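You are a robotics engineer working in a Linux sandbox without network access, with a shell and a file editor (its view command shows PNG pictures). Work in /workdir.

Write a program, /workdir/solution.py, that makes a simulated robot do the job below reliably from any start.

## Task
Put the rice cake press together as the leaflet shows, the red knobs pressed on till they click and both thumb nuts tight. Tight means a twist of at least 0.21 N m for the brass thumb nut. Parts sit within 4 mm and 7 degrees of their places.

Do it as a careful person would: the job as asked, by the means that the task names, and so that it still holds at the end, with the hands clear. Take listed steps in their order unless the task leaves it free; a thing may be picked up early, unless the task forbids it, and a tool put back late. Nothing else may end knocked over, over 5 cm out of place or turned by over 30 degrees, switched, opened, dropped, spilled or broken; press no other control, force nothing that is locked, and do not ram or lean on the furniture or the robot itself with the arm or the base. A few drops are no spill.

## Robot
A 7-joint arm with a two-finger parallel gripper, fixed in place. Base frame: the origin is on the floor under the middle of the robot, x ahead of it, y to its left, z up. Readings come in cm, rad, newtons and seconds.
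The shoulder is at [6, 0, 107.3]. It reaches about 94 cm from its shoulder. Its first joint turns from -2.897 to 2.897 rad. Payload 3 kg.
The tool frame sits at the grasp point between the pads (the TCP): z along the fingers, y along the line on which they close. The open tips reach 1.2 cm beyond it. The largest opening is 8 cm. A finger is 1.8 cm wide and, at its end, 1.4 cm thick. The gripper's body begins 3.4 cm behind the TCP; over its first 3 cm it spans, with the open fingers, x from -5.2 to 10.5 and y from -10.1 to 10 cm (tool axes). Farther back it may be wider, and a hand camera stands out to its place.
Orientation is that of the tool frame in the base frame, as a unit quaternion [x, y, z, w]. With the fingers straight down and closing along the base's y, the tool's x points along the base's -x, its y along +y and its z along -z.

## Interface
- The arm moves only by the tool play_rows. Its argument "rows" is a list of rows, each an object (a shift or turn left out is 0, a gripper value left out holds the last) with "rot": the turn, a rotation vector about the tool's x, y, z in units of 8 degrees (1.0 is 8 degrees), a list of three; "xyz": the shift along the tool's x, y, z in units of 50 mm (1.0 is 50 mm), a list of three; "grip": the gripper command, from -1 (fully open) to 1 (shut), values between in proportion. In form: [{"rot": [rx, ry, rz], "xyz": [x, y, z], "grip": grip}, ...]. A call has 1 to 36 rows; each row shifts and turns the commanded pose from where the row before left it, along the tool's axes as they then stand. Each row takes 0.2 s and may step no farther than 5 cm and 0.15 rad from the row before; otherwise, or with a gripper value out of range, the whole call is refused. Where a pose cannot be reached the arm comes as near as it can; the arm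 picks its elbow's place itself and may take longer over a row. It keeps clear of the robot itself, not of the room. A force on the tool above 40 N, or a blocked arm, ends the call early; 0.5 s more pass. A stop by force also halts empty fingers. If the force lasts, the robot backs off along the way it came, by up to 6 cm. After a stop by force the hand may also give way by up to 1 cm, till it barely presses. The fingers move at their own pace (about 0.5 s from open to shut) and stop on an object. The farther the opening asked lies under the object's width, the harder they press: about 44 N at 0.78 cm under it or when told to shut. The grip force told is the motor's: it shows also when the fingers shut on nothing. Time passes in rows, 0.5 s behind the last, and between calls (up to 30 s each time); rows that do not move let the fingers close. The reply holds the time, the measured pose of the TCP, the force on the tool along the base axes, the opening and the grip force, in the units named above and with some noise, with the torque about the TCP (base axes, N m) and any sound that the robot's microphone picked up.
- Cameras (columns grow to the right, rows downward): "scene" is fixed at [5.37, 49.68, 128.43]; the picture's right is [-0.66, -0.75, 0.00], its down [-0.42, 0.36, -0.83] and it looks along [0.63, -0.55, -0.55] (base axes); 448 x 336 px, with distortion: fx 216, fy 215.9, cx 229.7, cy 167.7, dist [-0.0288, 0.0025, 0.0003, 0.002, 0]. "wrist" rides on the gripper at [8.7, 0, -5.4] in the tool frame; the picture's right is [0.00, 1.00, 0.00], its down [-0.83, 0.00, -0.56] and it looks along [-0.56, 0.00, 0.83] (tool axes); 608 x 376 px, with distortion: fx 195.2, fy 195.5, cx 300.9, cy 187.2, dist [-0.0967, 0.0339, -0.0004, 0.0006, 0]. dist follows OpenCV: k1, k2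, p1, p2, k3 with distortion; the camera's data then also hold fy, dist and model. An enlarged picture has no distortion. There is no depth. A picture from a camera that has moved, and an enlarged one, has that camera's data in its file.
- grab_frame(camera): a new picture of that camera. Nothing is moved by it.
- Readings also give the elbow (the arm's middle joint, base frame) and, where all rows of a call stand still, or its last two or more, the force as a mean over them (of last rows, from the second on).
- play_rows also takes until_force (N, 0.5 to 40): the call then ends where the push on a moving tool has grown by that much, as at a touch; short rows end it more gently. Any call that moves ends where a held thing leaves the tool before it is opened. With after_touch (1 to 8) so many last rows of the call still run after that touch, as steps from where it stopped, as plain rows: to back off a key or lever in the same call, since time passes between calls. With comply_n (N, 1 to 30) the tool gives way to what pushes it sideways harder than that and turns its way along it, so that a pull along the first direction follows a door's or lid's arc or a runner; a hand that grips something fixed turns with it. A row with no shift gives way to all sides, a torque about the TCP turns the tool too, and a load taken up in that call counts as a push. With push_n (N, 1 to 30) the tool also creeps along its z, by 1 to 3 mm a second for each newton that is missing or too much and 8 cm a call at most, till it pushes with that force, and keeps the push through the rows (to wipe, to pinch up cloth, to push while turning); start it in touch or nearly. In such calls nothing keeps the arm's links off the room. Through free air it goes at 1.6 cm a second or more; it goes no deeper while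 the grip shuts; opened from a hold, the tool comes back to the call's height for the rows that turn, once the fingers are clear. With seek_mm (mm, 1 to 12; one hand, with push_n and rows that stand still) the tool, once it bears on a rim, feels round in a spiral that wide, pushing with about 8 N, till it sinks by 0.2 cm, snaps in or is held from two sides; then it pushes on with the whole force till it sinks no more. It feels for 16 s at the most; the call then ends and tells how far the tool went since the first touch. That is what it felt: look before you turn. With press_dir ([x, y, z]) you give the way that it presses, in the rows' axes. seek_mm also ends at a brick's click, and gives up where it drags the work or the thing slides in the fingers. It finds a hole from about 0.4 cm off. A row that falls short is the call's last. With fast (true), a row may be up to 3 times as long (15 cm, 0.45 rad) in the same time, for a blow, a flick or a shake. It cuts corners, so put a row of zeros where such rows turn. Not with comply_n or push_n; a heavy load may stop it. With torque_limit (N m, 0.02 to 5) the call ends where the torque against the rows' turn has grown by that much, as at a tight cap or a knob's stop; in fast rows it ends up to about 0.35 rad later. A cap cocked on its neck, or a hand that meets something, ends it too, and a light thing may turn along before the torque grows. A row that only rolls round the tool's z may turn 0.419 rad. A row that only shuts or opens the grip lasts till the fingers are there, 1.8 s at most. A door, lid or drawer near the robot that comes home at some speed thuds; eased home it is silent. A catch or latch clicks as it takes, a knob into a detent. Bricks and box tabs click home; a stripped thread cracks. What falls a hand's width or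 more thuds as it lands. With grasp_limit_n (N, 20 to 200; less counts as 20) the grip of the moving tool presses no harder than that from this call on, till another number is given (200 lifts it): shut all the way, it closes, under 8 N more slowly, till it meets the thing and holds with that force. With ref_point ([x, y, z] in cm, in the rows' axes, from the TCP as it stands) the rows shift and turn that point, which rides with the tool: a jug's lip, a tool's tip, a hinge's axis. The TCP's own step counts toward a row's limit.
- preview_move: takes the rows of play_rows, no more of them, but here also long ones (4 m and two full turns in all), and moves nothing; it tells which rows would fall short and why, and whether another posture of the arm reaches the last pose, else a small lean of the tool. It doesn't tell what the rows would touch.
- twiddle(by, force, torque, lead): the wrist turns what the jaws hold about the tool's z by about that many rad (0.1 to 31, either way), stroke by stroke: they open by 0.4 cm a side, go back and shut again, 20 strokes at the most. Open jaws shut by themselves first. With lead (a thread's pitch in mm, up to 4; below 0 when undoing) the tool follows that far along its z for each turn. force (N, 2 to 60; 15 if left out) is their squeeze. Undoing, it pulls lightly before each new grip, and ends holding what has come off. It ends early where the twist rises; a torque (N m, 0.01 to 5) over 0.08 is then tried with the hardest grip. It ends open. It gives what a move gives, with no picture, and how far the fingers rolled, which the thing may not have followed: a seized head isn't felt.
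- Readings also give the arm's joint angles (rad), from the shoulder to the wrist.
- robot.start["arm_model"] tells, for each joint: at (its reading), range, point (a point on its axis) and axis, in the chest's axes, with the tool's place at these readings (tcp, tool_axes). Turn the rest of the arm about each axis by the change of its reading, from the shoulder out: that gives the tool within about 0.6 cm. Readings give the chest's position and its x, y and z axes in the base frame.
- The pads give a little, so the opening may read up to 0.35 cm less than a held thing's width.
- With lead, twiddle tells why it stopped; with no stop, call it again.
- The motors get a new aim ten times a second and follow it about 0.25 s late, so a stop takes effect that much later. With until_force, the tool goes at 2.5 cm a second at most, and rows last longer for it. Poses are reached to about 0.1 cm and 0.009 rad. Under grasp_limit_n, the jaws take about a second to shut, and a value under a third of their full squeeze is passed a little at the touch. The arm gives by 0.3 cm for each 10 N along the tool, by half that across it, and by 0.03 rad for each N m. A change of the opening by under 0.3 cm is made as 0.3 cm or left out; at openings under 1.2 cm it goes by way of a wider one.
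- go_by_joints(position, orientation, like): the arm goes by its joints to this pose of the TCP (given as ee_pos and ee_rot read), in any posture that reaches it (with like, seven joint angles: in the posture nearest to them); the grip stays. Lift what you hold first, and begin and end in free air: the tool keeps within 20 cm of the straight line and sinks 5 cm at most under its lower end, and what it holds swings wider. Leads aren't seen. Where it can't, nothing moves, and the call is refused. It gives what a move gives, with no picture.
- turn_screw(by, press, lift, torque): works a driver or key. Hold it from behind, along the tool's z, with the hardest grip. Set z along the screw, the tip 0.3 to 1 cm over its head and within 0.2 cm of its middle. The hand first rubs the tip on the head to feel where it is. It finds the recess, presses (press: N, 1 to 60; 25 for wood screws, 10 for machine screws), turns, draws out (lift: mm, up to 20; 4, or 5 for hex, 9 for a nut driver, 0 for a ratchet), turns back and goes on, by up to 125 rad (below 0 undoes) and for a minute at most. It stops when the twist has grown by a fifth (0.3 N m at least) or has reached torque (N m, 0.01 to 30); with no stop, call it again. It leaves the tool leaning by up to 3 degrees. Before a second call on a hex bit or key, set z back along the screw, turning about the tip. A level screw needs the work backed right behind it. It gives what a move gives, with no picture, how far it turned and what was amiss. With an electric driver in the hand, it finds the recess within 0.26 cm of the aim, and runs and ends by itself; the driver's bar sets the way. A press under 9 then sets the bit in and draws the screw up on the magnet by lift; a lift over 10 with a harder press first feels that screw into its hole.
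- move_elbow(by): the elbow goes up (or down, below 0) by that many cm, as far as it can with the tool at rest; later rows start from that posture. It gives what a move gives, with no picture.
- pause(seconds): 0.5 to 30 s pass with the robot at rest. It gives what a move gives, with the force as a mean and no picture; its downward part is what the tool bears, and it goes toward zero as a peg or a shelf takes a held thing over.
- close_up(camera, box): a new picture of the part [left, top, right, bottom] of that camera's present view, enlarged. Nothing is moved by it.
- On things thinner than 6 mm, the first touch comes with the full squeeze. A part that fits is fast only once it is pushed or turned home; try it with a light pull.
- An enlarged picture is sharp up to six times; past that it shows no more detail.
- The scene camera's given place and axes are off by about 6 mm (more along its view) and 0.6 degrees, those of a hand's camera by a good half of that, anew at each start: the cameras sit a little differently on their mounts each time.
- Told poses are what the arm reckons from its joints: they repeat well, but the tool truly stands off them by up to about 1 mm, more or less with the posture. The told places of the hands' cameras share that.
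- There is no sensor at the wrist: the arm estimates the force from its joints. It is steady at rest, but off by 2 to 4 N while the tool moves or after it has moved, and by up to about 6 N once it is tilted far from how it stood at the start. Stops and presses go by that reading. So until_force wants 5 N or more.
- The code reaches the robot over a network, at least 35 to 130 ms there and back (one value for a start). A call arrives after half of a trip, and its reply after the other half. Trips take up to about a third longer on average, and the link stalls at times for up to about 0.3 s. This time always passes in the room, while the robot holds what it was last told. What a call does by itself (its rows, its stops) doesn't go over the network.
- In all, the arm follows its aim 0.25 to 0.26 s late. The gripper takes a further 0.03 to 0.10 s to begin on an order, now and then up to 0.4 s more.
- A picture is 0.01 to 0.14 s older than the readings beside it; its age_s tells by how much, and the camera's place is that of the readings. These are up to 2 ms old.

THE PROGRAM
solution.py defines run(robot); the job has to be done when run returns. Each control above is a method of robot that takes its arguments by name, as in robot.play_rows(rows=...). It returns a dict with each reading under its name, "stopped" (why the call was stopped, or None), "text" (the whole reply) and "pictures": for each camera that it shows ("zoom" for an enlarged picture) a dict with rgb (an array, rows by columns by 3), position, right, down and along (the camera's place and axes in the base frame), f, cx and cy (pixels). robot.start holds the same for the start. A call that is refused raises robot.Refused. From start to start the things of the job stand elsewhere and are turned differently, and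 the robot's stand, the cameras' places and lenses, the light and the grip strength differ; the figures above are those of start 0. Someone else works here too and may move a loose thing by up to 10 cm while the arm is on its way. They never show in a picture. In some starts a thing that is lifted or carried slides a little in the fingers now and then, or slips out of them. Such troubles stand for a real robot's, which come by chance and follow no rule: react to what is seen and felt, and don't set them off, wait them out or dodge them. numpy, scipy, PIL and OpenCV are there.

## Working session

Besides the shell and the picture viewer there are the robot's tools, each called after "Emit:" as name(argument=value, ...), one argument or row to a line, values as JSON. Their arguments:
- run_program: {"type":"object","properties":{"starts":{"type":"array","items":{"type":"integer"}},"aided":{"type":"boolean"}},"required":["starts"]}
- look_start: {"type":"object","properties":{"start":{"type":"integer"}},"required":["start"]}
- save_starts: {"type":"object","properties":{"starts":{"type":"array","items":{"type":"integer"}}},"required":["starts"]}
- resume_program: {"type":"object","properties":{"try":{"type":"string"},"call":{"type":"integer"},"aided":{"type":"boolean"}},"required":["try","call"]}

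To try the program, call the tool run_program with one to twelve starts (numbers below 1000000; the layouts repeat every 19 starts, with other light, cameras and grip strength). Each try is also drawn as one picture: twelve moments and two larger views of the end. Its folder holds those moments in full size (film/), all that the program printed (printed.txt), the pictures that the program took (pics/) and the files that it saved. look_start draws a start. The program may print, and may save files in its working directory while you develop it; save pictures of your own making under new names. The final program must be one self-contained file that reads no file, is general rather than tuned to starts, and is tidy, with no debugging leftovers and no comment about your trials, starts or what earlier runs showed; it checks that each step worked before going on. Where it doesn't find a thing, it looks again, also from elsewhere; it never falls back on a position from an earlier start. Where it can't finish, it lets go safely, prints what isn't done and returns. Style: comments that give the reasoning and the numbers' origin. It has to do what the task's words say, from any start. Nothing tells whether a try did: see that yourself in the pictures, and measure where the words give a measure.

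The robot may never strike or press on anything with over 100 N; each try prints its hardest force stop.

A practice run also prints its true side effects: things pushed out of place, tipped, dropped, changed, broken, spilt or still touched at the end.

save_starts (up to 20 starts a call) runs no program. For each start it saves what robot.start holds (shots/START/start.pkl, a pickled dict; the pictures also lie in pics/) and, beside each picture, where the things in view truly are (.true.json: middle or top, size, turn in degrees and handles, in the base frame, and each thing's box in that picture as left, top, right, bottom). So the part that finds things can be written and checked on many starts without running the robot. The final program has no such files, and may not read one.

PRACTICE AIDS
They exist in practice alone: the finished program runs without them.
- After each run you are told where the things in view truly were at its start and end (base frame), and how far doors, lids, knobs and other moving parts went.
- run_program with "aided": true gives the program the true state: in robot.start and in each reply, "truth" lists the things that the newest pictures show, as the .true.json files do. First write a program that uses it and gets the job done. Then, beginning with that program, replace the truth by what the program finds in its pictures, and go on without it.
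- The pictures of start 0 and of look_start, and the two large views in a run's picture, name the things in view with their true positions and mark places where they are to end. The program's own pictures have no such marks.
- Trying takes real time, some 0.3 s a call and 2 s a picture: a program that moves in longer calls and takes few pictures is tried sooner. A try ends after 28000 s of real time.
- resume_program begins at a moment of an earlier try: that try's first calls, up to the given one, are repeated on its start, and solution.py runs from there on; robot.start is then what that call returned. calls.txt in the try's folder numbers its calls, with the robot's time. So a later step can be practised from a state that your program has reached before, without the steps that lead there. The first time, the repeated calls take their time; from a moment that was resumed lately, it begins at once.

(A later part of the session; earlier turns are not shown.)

```bash
cd /workdir; cat src/10_head.py src/20_view.py src/40_fit.py
```

```text
"""Puts the rice cake press together as its leaflet shows.

Lengths are in cm, angles in degrees unless said otherwise, places in the base frame. The parts'
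sizes were measured in enlarged pictures; where the parts lie is always found by looking.
"""
import copy
import functools
import itertools

import cv2
import numpy as np
from scipy import ndimage
from scipy.optimize import least_squares
from scipy.spatial import cKDTree
from scipy.spatial.transform import Rotation

X, Y, UP = np.eye(3)
TABLE = 73.0                                # height of the work table's top
SHOULDER = np.array([6.0, 0.0, 107.3])

# A part's own frame has its origin in the middle of its underside, z up and x along a bar.
POST_X = (-15.2, 15.2)
POSTS = np.outer(POST_X, X)
CUP_X = (-10.2, -3.4, 3.4, 10.2)
# flat parts: length, width, thickness, holes as (place along the bar, radius)
SLABS = {
    "base": (35.0, 8.5, 1.3, []),
    "plate": (33.6, 6.0, 1.0, [(x, 0.465) for x in POST_X] + [(x, 2.447) for x in CUP_X]),
    "press bar": (33.6, 3.2, 1.2, [(x, 0.88) for x in POST_X] + [(x, 0.49) for x in CUP_X]),
    "top bar": (33.6, 2.4, 1.2, [(x, 0.475) for x in POST_X]),
    "holder": (10.0, 4.0, 1.2, []),
}
# round parts: their steps from the foot up, as (radius, height of the step's top)
TURNED = {
    "ring": [(2.39, 2.4)],
    "tamper": [(2.12, 1.6), (0.9, 5.0), (0.4, 7.4)],
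    "tube": [(0.8, 10.5)],
    "knob": [(1.09, 1.9)],
    "nut": [(0.8, 0.6), (1.43, 1.6)],
    "post": [(0.4, 16.2)],                  # measured from the base's underside
    "peg": [(0.4, 4.0)],                    # a tube stands on each of the holder's two, 6 cm apart
}
# the same in section: (radius, height) of the corners, anticlockwise round the material
SECTIONS = {
    "ring": [(2.19, 0.0), (2.39, 0.0), (2.39, 2.4), (2.19, 2.4)],
    "tamper": [(0.0, 0.0), (1.92, 0.0), (2.12, 0.2), (2.12, 1.6), (0.9, 1.6), (0.9, 5.0), (0.4, 5.0), (0.4, 7.15),
               (0.2, 7.4), (0.0, 7.4)],
    "tube": [(0.46, 0.0), (0.8, 0.0), (0.8, 10.5), (0.46, 10.5)],
    "knob": [(0.4, 0.0), (1.09, 0.0), (1.09, 1.55), (0.99, 1.8), (0.74, 1.9), (0.0, 1.9), (0.0, 1.2), (0.4, 1.2)],
    "nut": [(0.4, 0.0), (0.8, 0.0), (0.8, 0.6), (1.43, 0.6), (1.43, 1.6), (0.4, 1.6)],
}
REVERSIBLE = ("ring", "tube", *SLABS)       # these are the same either way up
# where each part is taken: the height of the fingertips over its foot
TIPS = {"plate": 0.25, "press bar": 0.25, "top bar": 0.25, "knob": 0.3, "nut": 0.45,
        "ring": 1.2,                        # the tips stay over the plate, which is 1 cm thick
        "tamper": 3.35,                     # by the shaft, with the pin's tip clear of the palm
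        "tube": 8.0}                        # near its top, since the post will stand out of it
# The leaflet's steps: the part, its places along the base, and the heights of its foot over the
# table at which it meets what it goes onto and at which it is home. At 14 cm a post's thread ends
# in the shoulder of its shank.
STEPS = {
    "plate": ((0.0,), (16.2, 14.0), 1.3),
    "ring": (CUP_X, (2.3,), 1.3),
    "tamper": (CUP_X, (3.7,), 1.3),
    "tube": (POST_X, (16.2, 14.0), 2.3),
    "press bar": ((0.0,), (16.2, 12.8, 8.7), 6.3),
    "knob": (CUP_X, (8.7,), 7.5),
    "top bar": ((0.0,), (16.2, 14.0), 12.8),
    "nut": (POST_X, (16.2,), 14.0),
}


def heading(yaw):
    return np.array([np.cos(np.radians(yaw)), np.sin(np.radians(yaw)), 0.0])


def bearing(vector):
    return float(np.degrees(np.arctan2(vector[1], vector[0])))


def azimuth(p):
    return bearing(p - SHOULDER)


def about_z(yaw):
    return Rotation.from_rotvec(np.multiply.outer(np.radians(yaw), UP))


def wrap(angle, low=-180.0, period=360.0):
    return (angle - low) % period + low


def at_height(p, z):
    return np.array([p[0], p[1], z], float)


def flat_distance(a, b):
    return float(np.hypot(a[0] - b[0], a[1] - b[1]))


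def height_of(kind):
    return SLABS[kind][2] if kind in SLABS else TURNED[kind][-1][1]


def width_of(kind, tips=None):
    """How wide a part is for fingers that reach down to `tips` over its foot."""
    if kind in SLABS:
        return SLABS[kind][1]
    return 2 * max(radius for radius, top in TURNED[kind] if top > (TIPS[kind] if tips is None else tips))


def hand_down(yaw, tilt=0.0):
    """Fingers down. The camera looks toward `yaw`; `tilt` swings the fingertips that way."""
    return about_z(yaw) * Rotation.from_rotvec(np.multiply.outer(np.radians(180.0 - tilt), [0.0, 1.0, 0.0]))


class Pose:
    """A place and a turn."""

    def __init__(self, place=(0.0, 0.0, 0.0), turn=Rotation.identity()):
        self.place = np.array(place, float)
        self.turn = turn

    def __mul__(self, other):
        return Pose(self.apply(other.place), self.turn * other.turn)

    def apply(self, points):
        return np.asarray(points) @ self.turn.as_matrix().T + self.place

    def inv(self):
        return Pose(-self.turn.inv().apply(self.place), self.turn.inv())

    def shifted(self, by):
        return Pose(self.place + by, self.turn)

    def nudged(self, twist):
        """Shifted and turned in its own axes by six numbers (cm and rad)."""
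        return self * Pose(twist[:3], Rotation.from_rotvec(twist[3:]))

    def axis(self, index):
        return self.turn.as_matrix()[:, index]

    @property
    def yaw(self):
        """Read off the y axis, which stays level when the hand tilts."""
        return wrap(bearing(self.axis(1)) - 90.0)

    @property
    def tilt(self):
        return float(np.degrees(np.arcsin(self.axis(2) @ heading(self.yaw))))


def standing(place, yaw=0.0):
    return Pose(place, about_z(yaw))


def leaning(angle):
    return Pose(turn=Rotation.from_rotvec(angle * Y, degrees=True))


def middle_of(kind, pose):
    return pose.apply(height_of(kind) / 2 * UP)


def turned_over(kind, pose):
    return pose * leaning(180.0).shifted(height_of(kind) * UP)


def spun(pose, y):
    """The pose, turned about its own z until its y lies as nearly as it can along `y`."""
    return pose * standing(np.zeros(3), bearing(pose.turn.inv().apply(y)) - 90.0)


# ---------------------------------------------------------------- pictures

# Colour mixes that are zero on the table's wood in light or shade, once a picture is divided by
# the wood's colour. Being linear, they keep an edge where it is under blur.
WHITE = np.array([-1.0, 0.0, 1.0], np.float32)
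GREEN = np.array([-1.0, 1.0, 0.0], np.float32)
RED = -GREEN
YELLOW = np.array([0.5, 0.5, -1.0], np.float32)
BRIGHT = np.array([1.0, 1.0, 1.0], np.float32) / 3
ANY = np.zeros(3, np.float32)               # stands for a change of any colour, either way
COLOURS = {"base": "pale", "plate": "green", "ring": "pale", "tamper": "pale", "tube": "pale", "press bar": "yellow",
           "knob": "red", "top bar": "brown", "nut": "yellow", "holder": "brown"}
PALM_EDGE = (2.6, 0.0, -3.2)                # in the tool frame, with 2 mm to spare


def sample(image, pixels):
    pixels = np.clip(pixels, -9, 9999).astype(np.float32)
    return cv2.remap(image, pixels[..., 0], pixels[..., 1], cv2.INTER_LINEAR, borderMode=cv2.BORDER_REPLICATE)


def told_pose(picture):
    axes = np.stack([picture[name] for name in ("right", "down", "along")], 1)
    return Pose(picture["position"], Rotation.from_matrix(axes))


def wood_colour(rgb):
    """The table's colour in a picture: the commonest brown."""
    px = cv2.blur(np.asarray(rgb, np.float32), (3, 3))[::3, ::3].reshape(-1, 3) + 1.0
    hue = np.log(px[:, :2] / px[:, 1:])
    brown = (hue[:, 0] > 0.12) & (hue[:, 0] < 0.6) & (hue[:, 1] > 0.22) & (hue[:, 1] < 0.85) & (px[:, 1] > 40)
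    if brown.sum() < 200:
        return np.array([160.0, 120.0, 76.0], np.float32)
    px, hue = px[brown], hue[brown]
    middle = np.median(hue, axis=0)
    for _ in range(4):
        near = np.linalg.norm(hue - middle, axis=1) < 0.06
        if near.any():
            middle = hue[near].mean(axis=0)
    return np.median(px[near] if near.any() else px, axis=0).astype(np.float32)


def exposure(image):
    """How bright the table comes out in this picture, since the camera sets its own exposure."""
    px = image[::4, ::4].reshape(-1, 3)
    bright = px @ BRIGHT
    table = np.ptp(px, axis=1) < 0.12 * bright
    return float(np.clip(np.percentile(bright[table], 60), 0.6, 1.4)) if table.mean() > 0.1 else 1.0


class Picture:
    """An `image` that is scaled by the table's colour."""

    @property
    def bright(self):
        return self.image @ BRIGHT

    def hue(self, mix):
        """How much of a colour each place has, whatever its light."""
        return (self.image @ mix) / (self.bright + 0.1)

    def neutral(self):
        """White plastic, paper and bare steel."""
        return (self.hue(WHITE) > 0.24) & (np.abs(self.hue(GREEN) - 0.15) < 0.2)

    def brassy(self):
        """Yellow paint and brass, which glints greenish pale."""
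        green = self.hue(GREEN)
        return (self.hue(YELLOW) + 1.5 * green > 0.25) & (green < 0.35) & (self.hue(WHITE) < 0.15)

    def coloured(self, colour):
        """Where the picture has one of the parts' `COLOURS`."""
        if colour == "brown":               # a little redder than the table, so it is given by degrees
            return np.clip(self.hue(RED) / 0.12, 0, 1) * ~self.coloured("red")
        if colour in ("red", "green"):
            return self.hue(RED) > 0.6 if colour == "red" else self.hue(GREEN) > 0.45
        return self.brassy() if colour == "yellow" else self.neutral()


class View(Picture):
    """A picture with the pose of its camera (right, down, along)."""

    def __init__(self, picture, camera, wood, tool=None):
        self.image = np.asarray(picture["rgb"], np.float32) / wood
        self.image /= exposure(self.image)
        self.camera = camera
        self.tool = tool                    # where the hand stood, if the camera rides on it
        self.focal = np.array([picture["f"], picture.get("fy", picture["f"])], float)
        self.centre = np.array([picture["cx"], picture["cy"]], float)
        self.dist = picture.get("dist")

    @property
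    def place(self):
        return self.camera.place

    def slopes(self, points):
        d = (points - self.place) @ self.camera.turn.as_matrix()
        return d[..., :2] / np.maximum(d[..., 2:], 1e-3)

    def project(self, points):
        s = self.slopes(points)
        if self.dist is not None:
            s = np.clip(s, -5.0, 5.0)
            k1, k2, p1, p2, _ = self.dist
            x, y = s[..., 0], s[..., 1]
            r2 = x * x + y * y
            k = 1 + k1 * r2 + k2 * r2 * r2
            s = np.stack([x * k + 2 * p1 * x * y + p2 * (r2 + 2 * x * x),
                          y * k + 2 * p2 * x * y + p1 * (r2 + 2 * y * y)], -1)
        return self.centre + self.focal * s

    def grain(self, points):
        """The size of a pixel at these points."""
        return ((points - self.place) @ self.camera.axis(2)) / self.focal[0]

    def holds(self, points, margin=2.0):
        """Which points lie within the picture's frame, and short of the palm, which fills its lower end."""
        uv, slopes = self.project(points), self.slopes(points)
        size = np.array(self.image.shape[1::-1])
        palm = np.inf if self.tool is None else self.slopes(self.tool.apply(PALM_EDGE))[1]
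        return ((uv > margin) & (uv < size - 1 - margin) & (np.abs(slopes) < 2.0)).all(-1) & (slopes[..., 1] < palm)

    def shows(self, points):
        """Which points lie in the picture and above the part of it that the fingers take up."""
        seen = self.holds(points)
        return seen if self.tool is None else seen & (self.slopes(points)[..., 1] < 0.24)

    def colours(self, points):
        """The picture's colours at a two-dimensional array of points."""
        return sample(self.image, self.project(points))


class Plan(Picture):
    """A level plane as seen from straight above, each place from the view most nearly over it."""

    def __init__(self, views, middle, z, half, step):
        self.step = step
        self.corner = at_height(middle, z) - [half, half, 0.0]
        ticks = np.arange(0.0, 2 * half + step / 2, step, dtype=np.float32)
        self.points = self.corner + np.stack([*np.meshgrid(ticks, ticks), np.zeros((len(ticks),) * 2)], -1)
        self.image = np.ones(self.points.shape, np.float32)
        self.slant = np.full(self.points.shape[:2], np.inf)
        for view in views:
            slant = np.linalg.norm(self.points[..., :2] - view.place[:2], axis=-1) / (view.place[2] - z)
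            better = view.shows(self.points) & (slant < self.slant)
            self.image[better] = view.colours(self.points)[better]
            self.slant[better] = slant[better]
        self.seen = np.isfinite(self.slant)

    def point(self, col, row):
        return self.corner + [col * self.step, row * self.step, 0.0]

    def sample(self, field, points):
        cells = (np.asarray(points)[..., :2] - self.corner[:2]) / self.step
        return ndimage.map_coordinates(field.astype(np.float32), [cells[..., 1], cells[..., 0]], order=1)

    def kernel(self, inner, outer):
        n = int(outer / self.step) + 1
        r = np.hypot(*np.mgrid[-n:n + 1, -n:n + 1]) * self.step
        return ((r >= inner) & (r <= outer)).astype(np.uint8)

    def around(self, field, inner, outer):
        """The mean of a field over a ring about each place."""
        kernel = self.kernel(inner, outer).astype(np.float32)
        return cv2.filter2D(field.astype(np.float32), -1, kernel / kernel.sum())

    def opened(self, mask, radius):
        return cv2.morphologyEx(mask.astype(np.uint8), cv2.MORPH_OPEN, self.kernel(0, radius))

    def closed(self, mask, radius):
        return cv2.morphologyEx(mask.astype(np.uint8), cv2.MORPH_CLOSE, self.kernel(0, radius))

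    def peaks(self, score, least, apart):
        """Places and scores of the local maxima; a flat top counts by its middle."""
        score = np.where(self.seen, score, 0).astype(np.float32)
        size = 2 * int(apart / self.step) + 1
        top = (score > least) & (score > cv2.dilate(score, np.ones((size, size), np.uint8)) - 0.02)
        count, labels, _, middles = cv2.connectedComponentsWithStats(top.astype(np.uint8))
        found = sorted(((float(score[labels == i].max()), *middles[i]) for i in range(1, count)), reverse=True)
        kept = []
        for value, col, row in found:
            if all(flat_distance(self.point(col, row), p) > apart for p, _ in kept):
                kept.append((self.point(col, row), value))
        return kept

    def patches(self, mask):
        """Middle, yaw, length, width and area of each patch of a mask."""
        for outline in cv2.findContours(mask.astype(np.uint8), cv2.RETR_EXTERNAL, cv2.CHAIN_APPROX_SIMPLE)[0]:
            (col, row), (a, b), yaw = cv2.minAreaRect(outline)
            yield (self.point(col, row), yaw if a > b else yaw + 90, (max(a, b) + 1) * self.step,
                   (min(a, b) + 1) * self.step, cv2.contourArea(outline) * self.step ** 2)

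    def wood(self):
        return self.seen & (np.abs(self.hue(WHITE)) < 0.22) & (np.abs(self.hue(GREEN)) < 0.22)


# ---------------------------------------------------------------- measuring things by their edges

# An edge is a row of points, each with the edge's direction, the direction across it and the
# colour mix that falls off that way: an array of shape (points, 4, 3) in the part's own frame.

def rim(radius, z, mix=ANY, x=0.0, hole=False):
    angles = np.linspace(0, 2 * np.pi, int(np.clip(30 * radius, 24, 60)), endpoint=False)
    out = np.stack([np.cos(angles), np.sin(angles), 0 * angles], 1)
    return np.stack([radius * out + [x, 0, z], np.cross(UP, out), -out if hole else out, 0 * out + mix], 1)


def straight(start, end, out, mix=ANY, spacing=0.25):
    start, end = np.array(start, float), np.array(end, float)
    length = np.linalg.norm(end - start)
    points = np.linspace(start, end, max(3, int(length / spacing)))
    return np.stack(np.broadcast_arrays(points, (end - start) / length, np.array(out, float), mix), 1)


def flanks(radius, low, high, eye, mix=ANY):
    """The two outlines of an upright cylinder as seen from `eye`."""
    away = np.hypot(eye[0], eye[1])
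    if away < radius + 2.0:
        return np.zeros((0, 4, 3))
    spacing = 0.08 * np.linalg.norm(eye - high * UP) / away     # even in the picture, however steep the view
    outs = [heading(bearing(eye) + side * np.degrees(np.arccos(radius / away))) for side in (-1, 1)]
    return np.vstack([straight(radius * o + low * UP, radius * o + high * UP, o, mix, spacing) for o in outs])


def facing(edges, eye):
    """How far the wall under each point of a top edge is turned to the eye, as a slope."""
    sight = eye - edges[:, 0]
    return (sight * edges[:, 2]).sum(1) / np.abs(sight[:, 2])


def slab_edges(kind, eye):
    length, width, top, holes = SLABS[kind]
    mix = {"plate": GREEN, "press bar": YELLOW}.get(kind, ANY)
    x, y = length / 2, width / 2
    edges = np.vstack([straight([0.2 - x, s * y, top], [x - 0.2, s * y, top], [0, s, 0], mix, 0.6) for s in (-1, 1)]
                      + [straight([s * x, 0.2 - y, top], [s * x, y - 0.2, top], [s, 0, 0], mix) for s in (-1, 1)])
    # Where a wall shows, its foot makes a second edge close by; so only edges over a hidden wall
    # count. Small holes are dark all over and count whole.
    edges = [edges[facing(edges, eye) < 0.01]]
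    for at, radius in holes:
        hole = rim(radius, top, BRIGHT if radius < 1 else mix, at, hole=True)
        edges.append(hole if radius < 1 else hole[facing(hole, eye) < 0.01])
    return np.vstack(edges)


def edges_of(kind, eye):
    """The edges of a part that show from `eye`, which is given in the part's frame."""
    if kind.startswith("fallen "):
        kind = kind[len("fallen "):]
        return box_outline(kind, eye) if kind in SLABS else turned_outline(kind, eye)
    if kind in SLABS:
        return slab_edges(kind, eye)
    if kind == "cup":                       # one of the plate's large holes, from the plate's underside
        return rim(2.447, 1.0, GREEN, hole=True)
    if kind == "pin":                       # all that shows of a tamper under the press bar
        return np.vstack([rim(0.2, 7.4), rim(0.4, 7.15)])
    if kind == "ring":
        return np.vstack([rim(2.39, 2.4), rim(2.19, 2.4)])
    if kind == "tamper":
        return np.vstack([rim(2.12, 1.6), rim(0.9, 5.0), rim(0.2, 7.4), flanks(2.12, 0.2, 1.5, eye),
                          flanks(0.4, 5.6, 7.0, eye)])
    if kind == "stem":                      # all that shows clearly of a tamper in its ring
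        return np.vstack([rim(0.9, 5.0), rim(0.2, 7.4), flanks(0.9, 3.6, 4.9, eye), flanks(0.4, 5.6, 7.0, eye)])
    if kind == "tube":                      # its wall mirrors the table and shows only faintly
        return np.vstack([rim(0.8, 10.41), rim(0.46, 10.41), flanks(0.8, 0.2, 10.2, eye)[::3]])
    if kind == "knob":
        # Its top is rounded by 0.35 cm; the outline lies where the line of sight grazes that.
        crown, foot = rim(0.74, 1.55, RED), rim(1.07, 0.03, RED)
        crown = crown[facing(crown, eye) < 0.02]
        crown[:, 2] -= facing(crown, eye)[:, None] * UP
        crown[:, 2] /= np.linalg.norm(crown[:, 2], axis=1, keepdims=True)
        crown[:, 0] += 0.35 * crown[:, 2]
        return np.vstack([crown, crown, foot[facing(foot, eye) > 0.02], flanks(1.09, 0.1, 1.4, eye, RED)])
    if kind == "nut":
        return np.vstack([rim(1.4, 1.6), rim(0.4, 1.6, BRIGHT, hole=True)])
    if kind == "wheel":                     # a nut on its post, which fills the hole
        foot = rim(1.45, 0.62, YELLOW)
        return np.vstack([rim(1.42, 1.6), foot[facing(foot, eye) > 0.02], flanks(1.47, 0.7, 1.5, eye, YELLOW)])
    return np.vstack([rim(0.3, 16.2), rim(0.4, 16.1)])      # a post's flat tip and its chamfer


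class Trace:
    """The edges of a part at a supposed pose, laid over one picture."""

    def __init__(self, view, kind, pose):
        edges = edges_of(kind, pose.inv().apply(view.place))
        edges = edges[view.holds(pose.apply(edges[:, 0]))]
        self.view, self.points, self.mix = view, edges[:, 0], edges[:, 3]
        self.pixels, along, out = (view.project(pose.apply(self.points + 0.01 * d))
                                   for d in (0, edges[:, 1], edges[:, 2]))
        across = (along - self.pixels)[:, ::-1] * [1, -1]
        across *= np.where((across * (out - self.pixels)).sum(1) < 0, -1, 1)[:, None]
        self.across = across / (np.linalg.norm(across, axis=1)[:, None] + 1e-9)
        self.grain = view.grain(pose.apply(self.points))
        self.found = np.zeros(len(edges), bool)

    def fall(self, change):
        """How well a change of colour (points, samples, 3) suits each point."""
        signed = np.einsum("psc,pc->ps", change, self.mix)
        return np.where(self.mix.any(1)[:, None], signed, np.linalg.norm(change, axis=2) * 0.6)

    def score(self, pose, shifts, step):
        """For each shift of the part, how much of an edge lies under the points."""
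        blur = max(0.8, 0.6 * step / np.median(self.grain))
        image = cv2.GaussianBlur(self.view.image, (0, 0), blur)
        pixels = self.view.project(pose.apply(self.points)[:, None] + shifts)
        side = 1.2 * blur * self.across[:, None]
        fall = self.fall(sample(image, pixels - side) - sample(image, pixels + side))
        return (fall / (np.abs(fall) + 0.2)).sum(0)

    def snap(self, reach):
        """Moves each point to the best edge within `reach` of it, the nearer the better."""
        span = np.maximum(reach / self.grain, 2.5)
        ticks = np.linspace(-1.5, 1.5, 61)
        offsets = span[:, None] * ticks
        profile = sample(self.view.image, self.pixels[:, None] + offsets[..., None] * self.across[:, None])
        sigma = max(0.9 / np.median(span), 0.08) / 0.05
        fall = self.fall(-2.5 * sigma * ndimage.gaussian_filter1d(profile, sigma, axis=1, order=1))
        peak = (fall >= np.roll(fall, 1, 1)) & (fall > np.roll(fall, -1, 1)) & (np.abs(ticks) <= 1)
        best = (np.sqrt(np.maximum(fall, 0)) * peak * np.exp(-ticks ** 2)).argmax(1).clip(1, 59)
        rows = np.arange(len(best))
        a, b, c = (fall[rows, best + k] for k in (-1, 0, 1))
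        between = np.clip((c - a) / (2 * (2 * b - a - c) + 1e-9), -1, 1)
        self.pixels = self.pixels + (span * (ticks[best] + 0.05 * between))[:, None] * self.across
        self.found = peak[rows, best] & (b > 0.05)      # the table's grain stays under 0.05
        return self

    def misses(self, pose):
        """How far each edge that was found lies from the part's own."""
        miss = ((self.view.project(pose.apply(self.points)) - self.pixels) * self.across).sum(1)
        return (miss * self.grain)[self.found]

    def support(self, pose, within=0.025):
        """The share of the part's edges that the picture bears out, to `within` or to a pixel."""
        near = np.abs(self.misses(pose)) < np.maximum(within, self.grain[self.found])
        return near.sum() / max(len(self.points), 20)


def shifts_in(first, second, half, step):
    ticks = np.arange(-half, half + step / 2, step)
    return (ticks[:, None, None] * first + ticks[None, :, None] * second).reshape(-1, 3)


def fit(views, kind, pose, free, shifts=None, step=0.05, reaches=(0.1, 0.06, 0.04)):
    """Fits a part's edges to pictures; returns its pose and how well they bear it out.

    `free` numbers the shifts and turns (in the part's axes) that may change. `shifts`, spaced by
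    `step`, are tried first, since the edges are followed only as far as the first of `reaches`.
    """
    traces = [trace for trace in (Trace(view, kind, pose) for view in views) if len(trace.points) > 10]
    if not traces:
        return pose, 0.0
    if shifts is not None:
        score = sum(trace.score(pose, shifts, step) for trace in traces)
        # Along a plain edge any shift scores alike; the smallest is taken.
        pose = pose.shifted(shifts[(score * (1 - 0.1 * np.linalg.norm(shifts, axis=1))).argmax()])
    basis = np.eye(6)[list(free)]
    for reach in reaches:
        traces = [trace.snap(reach) for trace in (Trace(view, kind, pose) for view in views) if len(trace.points) > 10]
        if sum(trace.found.sum() for trace in traces) < 12:
            return pose, 0.0

        def misses(x):
            # The last terms hold still whatever the edges leave open.
            moved = pose.nudged(x @ basis)
            return np.concatenate([trace.misses(moved) for trace in traces] + [0.05 * x])

        pose = pose.nudged(least_squares(misses, np.zeros(len(basis)), loss="cauchy", f_scale=reach / 4,
                                         x_scale="jac", max_nfev=8).x @ basis)
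    return pose, float(np.mean([trace.support(pose, 0.6 * reaches[-1]) for trace in traces]))


def fit_upright(view, kind, pose, low, high):
    """Fits a part that may have slid along its upright by `low` to `high`; a bar may also lean along its length."""
    shifts = np.outer(np.arange(low, high, 0.05), pose.axis(2))
    if kind not in SLABS:
        return fit([view], kind, pose, (1, 2), shifts)
    leans = np.array([0.0, -3.0, 3.0, -7.0, 7.0])
    fits = [fit([view], kind, pose * leaning(lean), (1, 2, 4), shifts) for lean in leans]
    return fits[int(np.argmax([support for _, support in fits] - 0.03 * np.abs(leans) ** 0.5))]


def calibrate(views, mount, plate):
    """Finds how the camera sits on the hand from pictures of the resting plate taken all round it.

    Returns the mount, the plate's pose and the support of the worst picture.
    """
    basis = np.eye(6)[[0, 1, 5]]

    def placed(x):
        for view in views:
            view.camera = view.tool * mount.nudged(x[:6])
        return plate.nudged(x[6:] @ basis)

    for reach in (1.4, 0.7, 0.3, 0.15, 0.08):
        placed(np.zeros(9))
        traces = [Trace(view, "plate", plate).snap(reach) for view in views]

        def misses(x):
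            moved = placed(x)
            return np.concatenate([trace.misses(moved) for trace in traces] + [0.01 * x])

        x = least_squares(misses, np.zeros(9), loss="cauchy", f_scale=reach / 4, x_scale="jac", max_nfev=15).x
        plate, mount = placed(x), mount.nudged(x[:6])
    return mount, plate, min(trace.support(plate) for trace in traces)
```

```bash
cd /workdir; cat src/45_find.py src/47_fallen.py
```

```text
# ---------------------------------------------------------------- finding things

def slab_guesses(plan, kind):
    """Poses at which a flat part may lie in a plan taken at about the height of its top."""
    length, width = SLABS[kind][:2]
    if kind == "top bar":
        return top_bar_guesses(plan)
    if kind == "plate":
        mask = plan.closed(plan.coloured("green"), 0.6)
    elif kind == "press bar":
        mask = plan.opened(plan.closed(plan.brassy(), 0.3), 0.6)
    else:
        mask = plan.opened(plan.neutral(), 2.5)
    return [standing(at_height(middle, TABLE), yaw) for middle, yaw, a, b, area in plan.patches(mask)
            if abs(a - length) < 5 and abs(b - width) < 0.4 * width and area > 0.6 * length * width]


def top_bar_guesses(plan):
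    """Its wood is much like the table's, so it is known by two dark holes with a redder strip between."""
    bright = plan.around(plan.bright, 0, 0.25)
    dark = 1 - bright / (cv2.erode(bright, plan.kernel(0.7, 0.9)) + 0.02)
    red = np.clip(plan.hue(RED), -0.2, 0.3)
    guesses = []
    for (a, _), (b, _) in itertools.combinations(plan.peaks(dark * (plan.around(plan.wood(), 0.7, 0.9) > 0.5), 0.5, 1.0), 2):
        if abs(flat_distance(a, b) - 2 * POST_X[1]) < 0.7:
            left, strip, right = (plan.sample(red, np.linspace(a, b, 30) + y * heading(bearing(b - a) + 90)) for y in (-2.2, 0, 2.2))
            contrast = np.percentile(strip - np.minimum(left, right), 20)
            if contrast > 0.025:
                guesses.append(standing(at_height((a + b) / 2, TABLE), bearing(b - a)))
    return guesses


def best_fit(views, kind, guesses, least):
    """The pose of a flat part, from the guess that its edges bear out best, or None."""
    fits = [fit([view for view in views if view.holds(guess.place)], kind, guess, (0, 1, 5),
                shifts_in(guess.axis(0), guess.axis(1), 1.5, 0.25), 0.25, (0.5, 0.25, 0.12)) for guess in guesses]
    pose, support = max(fits, key=lambda found: found[1], default=(None, 0.0))
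    log("slab", kind, [round(f[1], 2) for f in fits])  #dbg
    return pose if support > least else None


def find_table(plan):
    """The outline of the wooden top, which the things on it may cut into several patches."""
    outlines = cv2.findContours(plan.opened(plan.wood(), 2.0), cv2.RETR_EXTERNAL, cv2.CHAIN_APPROX_SIMPLE)[0]
    large = [outline for outline in outlines if cv2.contourArea(outline) * plan.step ** 2 > 150]
    return (plan.corner[:2] + cv2.convexHull(np.vstack(large))[:, 0] * plan.step).astype(np.float32)


def depth_in(outline, place):
    return cv2.pointPolygonTest(outline, (float(place[0]), float(place[1])), True)


def find_leaflet(plan, base, table):
    """The foot of the white sheet that stands on the table, as a pose with y toward its back, and its width."""
    on_base = (np.abs(base.inv().apply(plan.points)[..., :2]) < np.array(SLABS["base"][:2]) / 2 + 0.7).all(-1)
    on_table = cv2.fillConvexPoly(np.zeros(on_base.shape, np.uint8), ((table - plan.corner[:2]) / plan.step).astype(np.int32), 1)
    printed = plan.seen & ~plan.wood() & ~on_base & (on_table > 0) & (plan.around(plan.neutral(), 0, 4.0) > 0.2)
    paper = plan.opened(ndimage.binary_fill_holes(printed), 2.6)
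    outline = max(cv2.findContours(paper, cv2.RETR_EXTERNAL, cv2.CHAIN_APPROX_NONE)[0], key=cv2.contourArea, default=None)
    if outline is None or cv2.contourArea(outline) * plan.step ** 2 < 100:
        return None
    points = np.array([plan.point(*cell) for cell in outline[:, 0]])
    # The foot is the straight stretch of the outline that lies foremost.
    backs = [heading(base.yaw + 90 + turn) for turn in np.arange(-50, 50, 0.5)]
    back = max(backs, key=lambda back: (points @ back < (points @ back).min() + 0.5).sum())
    foot = points[points @ back < (points @ back).min() + 0.7]
    along = foot @ np.cross(back, UP)
    # Rounding the mask took 1 cm off each end; what is short of the sheet's 41 cm may lie on either side.
    width = np.ptp(along) + 2.0
    middle = (foot[along.argmin()] + foot[along.argmax()]) / 2
    middle += back * (np.median(foot @ back) - middle @ back)
    return standing(at_height(middle, TABLE), bearing(back) - 90), max(width, 82.0 - width)


def find_clutter(plan):
    """Points on the outline of large red things, such as the tape dispenser, which is under 8 cm high."""
    outlines = cv2.findContours(plan.opened(plan.hue(RED) > 0.35, 0.8), cv2.RETR_EXTERNAL, cv2.CHAIN_APPROX_NONE)[0]
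    return np.array([at_height(plan.point(*cell), TABLE + z) for outline in outlines for cell in outline[::8, 0]
                     for z in (2.0, 5.0, 8.0) if cv2.contourArea(outline) * plan.step ** 2 > 25]).reshape(-1, 3)


def ring_score(plan):
    # The wall mirrors the table; only the rim shows, as a thin pale circle round a dark floor.
    white = plan.image @ WHITE
    rim = cv2.morphologyEx(white, cv2.MORPH_TOPHAT, plan.kernel(0, 0.35))
    circle = plan.around(np.clip(rim / 0.12, 0, 1), 2.3 - 0.1, 2.3 + 0.1)
    return circle * (plan.around(white, 0, 1.7) < 0.2)


def tamper_score(plan):
    white = plan.neutral() & (plan.bright > 0.8)
    inside, outside = plan.around(white, 0.6, 2.0), plan.around(white, 2.5, 3.1)
    return (inside - outside) * (plan.around(plan.bright, 0.6, 2.0) > 1.15 * plan.around(plan.bright, 2.5, 3.1))


def tube_score(plan):
    # The mouth is a pale ring round a dark bore.
    pale = np.clip(plan.image @ WHITE / 0.25, 0, 1) * (plan.hue(GREEN) < 0.45)
    bore = plan.around(plan.bright, 0, 0.3) / (plan.around(plan.bright, 0.55, 0.75) + 0.02)
    steel = plan.around(plan.brassy(), 0.55, 1.0) < 0.4
    return (plan.around(pale, 0.55, 0.75) - 0.7 * plan.around(pale, 1.1, 1.5)) * (bore < 0.5) * steel


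def knob_score(plan):
    red = plan.coloured("red")
    return plan.around(red, 0, 1.1) - 2 * plan.around(red, 1.9, 2.5) - plan.around(plan.neutral(), 1.9, 2.5) / 2


def nut_score(plan):
    brass = plan.brassy()
    return plan.around(brass, 0.6, 1.4) - 2 * plan.around(brass, 2.0, 2.5)


# round parts: how many there are, their score, and the height of what it looks for
ROUND = {"ring": (4, ring_score, 2.4), "tamper": (4, tamper_score, 1.3), "tube": (2, tube_score, 10.5),
         "knob": (4, knob_score, 1.0), "nut": (2, nut_score, 1.2)}


def find_round(view, kind, foot, middle, half, possible):
    """The upright round parts of a kind that a view shows at `possible` places, as (place, score)."""
    _, score, height = ROUND[kind]
    above = view.place[2] - foot - height
    step = float(np.clip(above / view.focal[0], 0.06, 0.13))
    plan = Plan([view], middle, foot + height, half, step)
    whole = plan.around(plan.seen, 0, 2.5 if kind in ("ring", "tamper") else 1.5) > 0.97
    for place, value in plan.peaks(score(plan) * whole, 0.4, 2.0):
        if possible(place):
            # Colours alone mislead: a nut that mirrors a lamp looks like a tube's mouth, but for its edges.
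            place = at_height(place, foot)
            pose, support = fit([view], kind, standing(place), (0, 1), shifts_in(X, Y, 0.5, 0.1), 0.1, (0.2, 0.1))
            if support + 0.4 * value > 0.84:
                yield (place if kind in ("ring", "tube") else pose.place), support


# ---------------------------------------------------------------- parts that have fallen

def turned_outline(kind, eye):
    """The edges of a round part that show from any side: outlines, and sharp corners that face the eye."""
    section = np.array(SECTIONS[kind])
    runs = np.roll(section, -1, axis=0) - section
    normals = runs[:, ::-1] * [1, -1] / np.linalg.norm(runs, axis=1, keepdims=True)
    edges = []
    for (radius, z), before, after, run in zip(section, np.roll(normals, 1, axis=0), normals, runs):
        if radius > 0 and before[0] * after[1] > before[1] * after[0]:
            circle = rim(radius, z)
            sight = eye - circle[:, 0]
            sight = np.stack([(sight * circle[:, 2]).sum(1), sight[:, 2]], 1)
            first, second = sight @ before > 0, sight @ after > 0
            edges.append(circle[(first != second) | (first & (before @ after < 0.5))])
        if after[0] > 0.99:
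            edges.append(flanks(radius, z + 0.1, z + run[1] - 0.1, eye))
    edges = np.vstack(edges)
    # Each line of sight is followed for 6 cm through a map of the section, with cells of 0.2 mm.
    solid = cv2.erode(cv2.fillPoly(np.zeros((600, 150), np.uint8), [(50 * section + [0, 25]).astype(np.int32)], 1), np.ones((5, 5)))
    sight = eye - edges[:, 0]
    rays = edges[:, :1] + np.arange(0.1, 6.0, 0.1)[:, None] * (sight / np.linalg.norm(sight, axis=1, keepdims=True))[:, None]
    cells = np.stack([np.hypot(rays[..., 0], rays[..., 1]), rays[..., 2] + 0.5], -1) * 50
    return edges[~sample(solid, cells).any(1)]


def box_outline(kind, eye):
    """The edges of a flat part that show from any side."""
    *size, holes = SLABS[kind]
    half, middle, axes = np.array(size) / 2, size[2] / 2 * UP, np.eye(3)
    edges = []
    for (along, i, j), a, b in itertools.product(((0, 1, 2), (1, 2, 0), (2, 0, 1)), (-1, 1), (-1, 1)):
        if a * (eye - middle)[i] > half[i] or b * (eye - middle)[j] > half[j]:
            centre, run = middle + half * (a * axes[i] + b * axes[j]), half * axes[along]
            edges.append(straight(centre - run, centre + run, a * axes[i] + b * axes[j], spacing=0.6 if along == 0 else 0.25))
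    return np.vstack(edges + [rim(radius, size[2] * (eye[2] > 0), x=x) for x, radius in holes])


def edge_ways(image):
    """The edges in a picture, as vectors at twice their angle, so that light-to-dark and dark-to-light add up."""
    image = cv2.GaussianBlur(image, (0, 0), 0.8)
    dx, dy = (np.atleast_3d(cv2.Sobel(image, cv2.CV_32F, *order, scale=1 / 8)) for order in ((1, 0), (0, 1)))
    xx, yy, xy = ((a * b).sum(2, keepdims=True) for a, b in ((dx, dx), (dy, dy), (dx, dy)))
    return np.dstack([xx - yy, 2 * xy]) / (xx + yy + 0.06 ** 2)         # soft shadows change by less than 0.06 a pixel


def edge_field(view, kind, grain):
    """The edges on and round all that has a part's colour, blurred by 2 mm."""
    colour = cv2.GaussianBlur(view.coloured(COLOURS[kind]).astype(np.float32), (0, 0), 0.08 / grain)
    near = np.clip(4 * cv2.GaussianBlur(colour, (0, 0), 0.13 / grain), 0.2, 1.0)[..., None]
    ways = edge_ways(view.image) * near
    if kind == "nut":                       # its knurls would drown its outline
        ways = 0.2 * ways + edge_ways(colour)
    return cv2.GaussianBlur(ways, (0, 0), 0.22 / grain)


def ways_to_lie(kind, yaw):
    """Turns of a part so close together that its far end moves by about 8 mm from one to the next."""
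    if kind in SLABS:
        angles = itertools.product(yaw + np.arange(-6, 7, 2), np.arange(-28, 29, 4), (-20, 0, 20, 90))
        return Rotation.from_euler("ZYX", list(angles), degrees=True)
    step = min(np.degrees(0.8 / np.linalg.norm(SHELLS[kind] - height_of(kind) / 2 * UP, axis=1).max()), 20.0)
    leans = [lean for lean in np.linspace(0, 180, 2 * int(90 / step) + 1) if lean < 91 or kind not in REVERSIBLE]
    angles = [(around, lean) for lean in leans
              for around in np.linspace(0, 360, 1 + int(360 * np.sin(np.radians(lean)) / step), endpoint=False)]
    return Rotation.from_euler("ZY", angles, degrees=True)


def hole_shown(views, knob):
    """How well the views agree that a knob has its dark hole at its foot; its outline is alike either way up."""
    rings = np.array([rim(radius, 0.0)[:, 0] for radius in (0.1, 0.2, 0.6, 0.7)])
    agree = 0.0
    for view, (end, hollow) in itertools.product(views, ((knob, 1), (turned_over("knob", knob), -1))):
        sight = end.place - view.place
        red = view.colours(end.apply(rings))[..., 0]
        agree += hollow * max(sight @ end.axis(2) / np.linalg.norm(sight), 0.0) ** 2 * (0.8 - red[:2].mean() / red[2:].mean())
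    return agree


def find_fallen(views, kind, floor, others):
    """The pose of a part that lies anyhow within 3 cm of the pose `floor` and up to 4 cm over it, and its support.

    A bar lies about along the floor's x. The `others` of its kind are passed over.
    """
    fields = [edge_field(view, kind, view.grain(floor.place)) for view in views]
    ticks = np.arange(-3.0, 3.1, 0.4)
    shifts = np.array(list(itertools.product(ticks, ticks, np.arange(-2.0, 2.1, 0.5))), np.float32)
    tries = []
    for turn in ways_to_lie(kind, floor.yaw):
        pose = Pose(floor.place, turn)
        pose = pose.shifted(at_height(floor.place - middle_of(kind, pose), 2.0 - turn.apply(SHELLS[kind])[:, 2].min()))
        score = np.zeros(len(shifts))
        for view, field in zip(views, fields):
            trace = Trace(view, "fallen " + kind, pose)
            some = slice(None, None, len(trace.points) // 50 + 1)
            points, pixels, (x, y) = pose.apply(trace.points[some])[:, None], trace.pixels[some], trace.across[some].T
            if len(points) > 10:
                slopes = (view.project(points + np.eye(3)) - view.project(points - np.eye(3))).astype(np.float32) / 2
                found = sample(field, pixels[:, None].astype(np.float32) + shifts @ slopes)
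                score += ((x * x - y * y) @ found[..., 0] + 2 * x * y @ found[..., 1]) / len(points)
        for other in others:
            apart = np.linalg.norm(middle_of(kind, pose) + shifts - middle_of(kind, other.pose), axis=1)
            score[apart < 0.7 * width_of(kind)] = 0
        tries.append((score.max(), pose.shifted(shifts[score.argmax()])))

    def refined(pose):
        pose, support = fit(views, "fallen " + kind, pose, range(6 if kind in SLABS else 5), reaches=(0.45, 0.3, 0.15, 0.1, 0.1))
        return pose, support * all(np.linalg.norm(middle_of(kind, pose) - middle_of(kind, other.pose)) > 1.0 for other in others)

    fits = [refined(pose) for _, pose in sorted(tries, key=lambda found: -found[0])[:12]]
    if kind not in SLABS:                   # most parts land as they stood, and steel shows little of its wall then
        fits += [refined(fit(views, kind, floor.shifted(z * UP), (0, 1), shifts_in(X, Y, 3.0, 0.15), 0.15, (0.3, 0.15))[0])
                 for z in (0.0, SLABS["holder"][2])]
    for _ in range(2):                      # a glint may have been taken for an edge; so the fit is also begun beside it
        pose, support = max(fits, key=lambda found: found[1])
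        fits += [refined(pose.shifted(by)) for by in 0.5 * np.vstack([np.eye(3), -np.eye(3)])]
    pose, support = max(fits, key=lambda found: found[1])
    if kind in REVERSIBLE:
        return pose if pose.axis(2)[2] > 0 else turned_over(kind, pose), support
    return max((pose, support), refined(turned_over(kind, pose)),
               key=lambda found: found[1] + (hole_shown(views, found[0]) / 2 if kind == "knob" else 0.0))


def strips(plan, field, kind):
    """The places and yaws at which a bar covers more of a field than lies beside it, with their scores."""
    length, width = SLABS[kind][:2]
    ticks = np.arange(-int(length / 2 / plan.step) - 5, int(length / 2 / plan.step) + 6) * plan.step
    cells = np.stack([*np.meshgrid(ticks, ticks), np.zeros((len(ticks),) * 2)], -1)
    scores = []
    for yaw in range(0, 180, 3):
        along, across = np.abs(cells @ heading(yaw)) - length / 2, np.abs(cells @ heading(yaw + 90)) - width / 2
        on, beside = (along < 0) & (across < 0), (along < 0) & (np.abs(across - 1.0) < 0.7)
        scores.append(cv2.filter2D(field.astype(np.float32), -1, (on / on.sum() - beside / beside.sum()).astype(np.float32)))
    for place, score in plan.peaks(np.max(scores, axis=0), 0.2, 8.0):
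        yield standing(at_height(place, TABLE), 3 * np.argmax([plan.sample(each, [place]) for each in scores])), score


def suspects(room, views, kind):
    """Poses on the table near which something of a part's colour lies that is none of the known things,
    each with a score of up to 1."""
    found = []
    for view in views:
        plan = Plan([view], view.place, TABLE + 1.5, 45.0, 0.25 if kind in SLABS else 0.15)

        def cells(points):
            """Where points show in the plan."""
            sight = points - view.place
            hits = view.place + sight * (plan.corner[2] - view.place[2]) / sight[:, 2:]
            return np.rint((hits - plan.corner)[:, :2] / plan.step).astype(np.int32)

        free = cv2.fillConvexPoly(np.zeros(plan.seen.shape, np.uint8), cells(np.insert(room.table, 2, TABLE, axis=1)), 1)
        if room.leaflet is not None:
            cv2.fillConvexPoly(free, cv2.convexHull(cells(room.leaflet_edges())), 0)
        known = [thing.points() for thing in room.things if COLOURS[thing.kind] == COLOURS[kind]]
        for cell in cells(np.vstack([room.clutter, *known])):
            cv2.circle(free, cell.tolist(), 1, 0, -1)
        field = plan.coloured(COLOURS[kind]) * cv2.erode(free, plan.kernel(0, 0.9)) * plan.seen
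        if kind in SLABS:
            sights = strips(plan, field, kind)
        else:
            # How far the part reaches from its middle, and the area (cm2) that it shows at least when it lies in the open
            radius, area = {"ring": (2.7, 3.0), "tamper": (3.5, 10.0), "tube": (5.0, 10.0)}.get(kind, (1.5, 3.0))
            field = field if kind == "ring" else plan.opened(field, 0.2)
            shown = plan.around(field, 0, radius) * np.pi * radius ** 2 / area
            sights = [(standing(at_height(place, TABLE)), min(score, 1.0)) for place, score in plan.peaks(shown, 0.2, radius + 1)]
        # Of several sights of one thing, the fullest and steepest places it best.
        found += [(pose, score - flat_distance(pose.place, view.place) / 200) for pose, score in sights
                  if room.leaflet_gap(pose.place) > 0 and flat_distance(pose.place, SHOULDER) < 95]
    kept = []
    for pose, score in sorted(found, key=lambda sight: -sight[1]):
        if all(flat_distance(pose.place, other.place) > 3.5 for other, _ in kept):
            kept.append((pose, score))
    return kept
```

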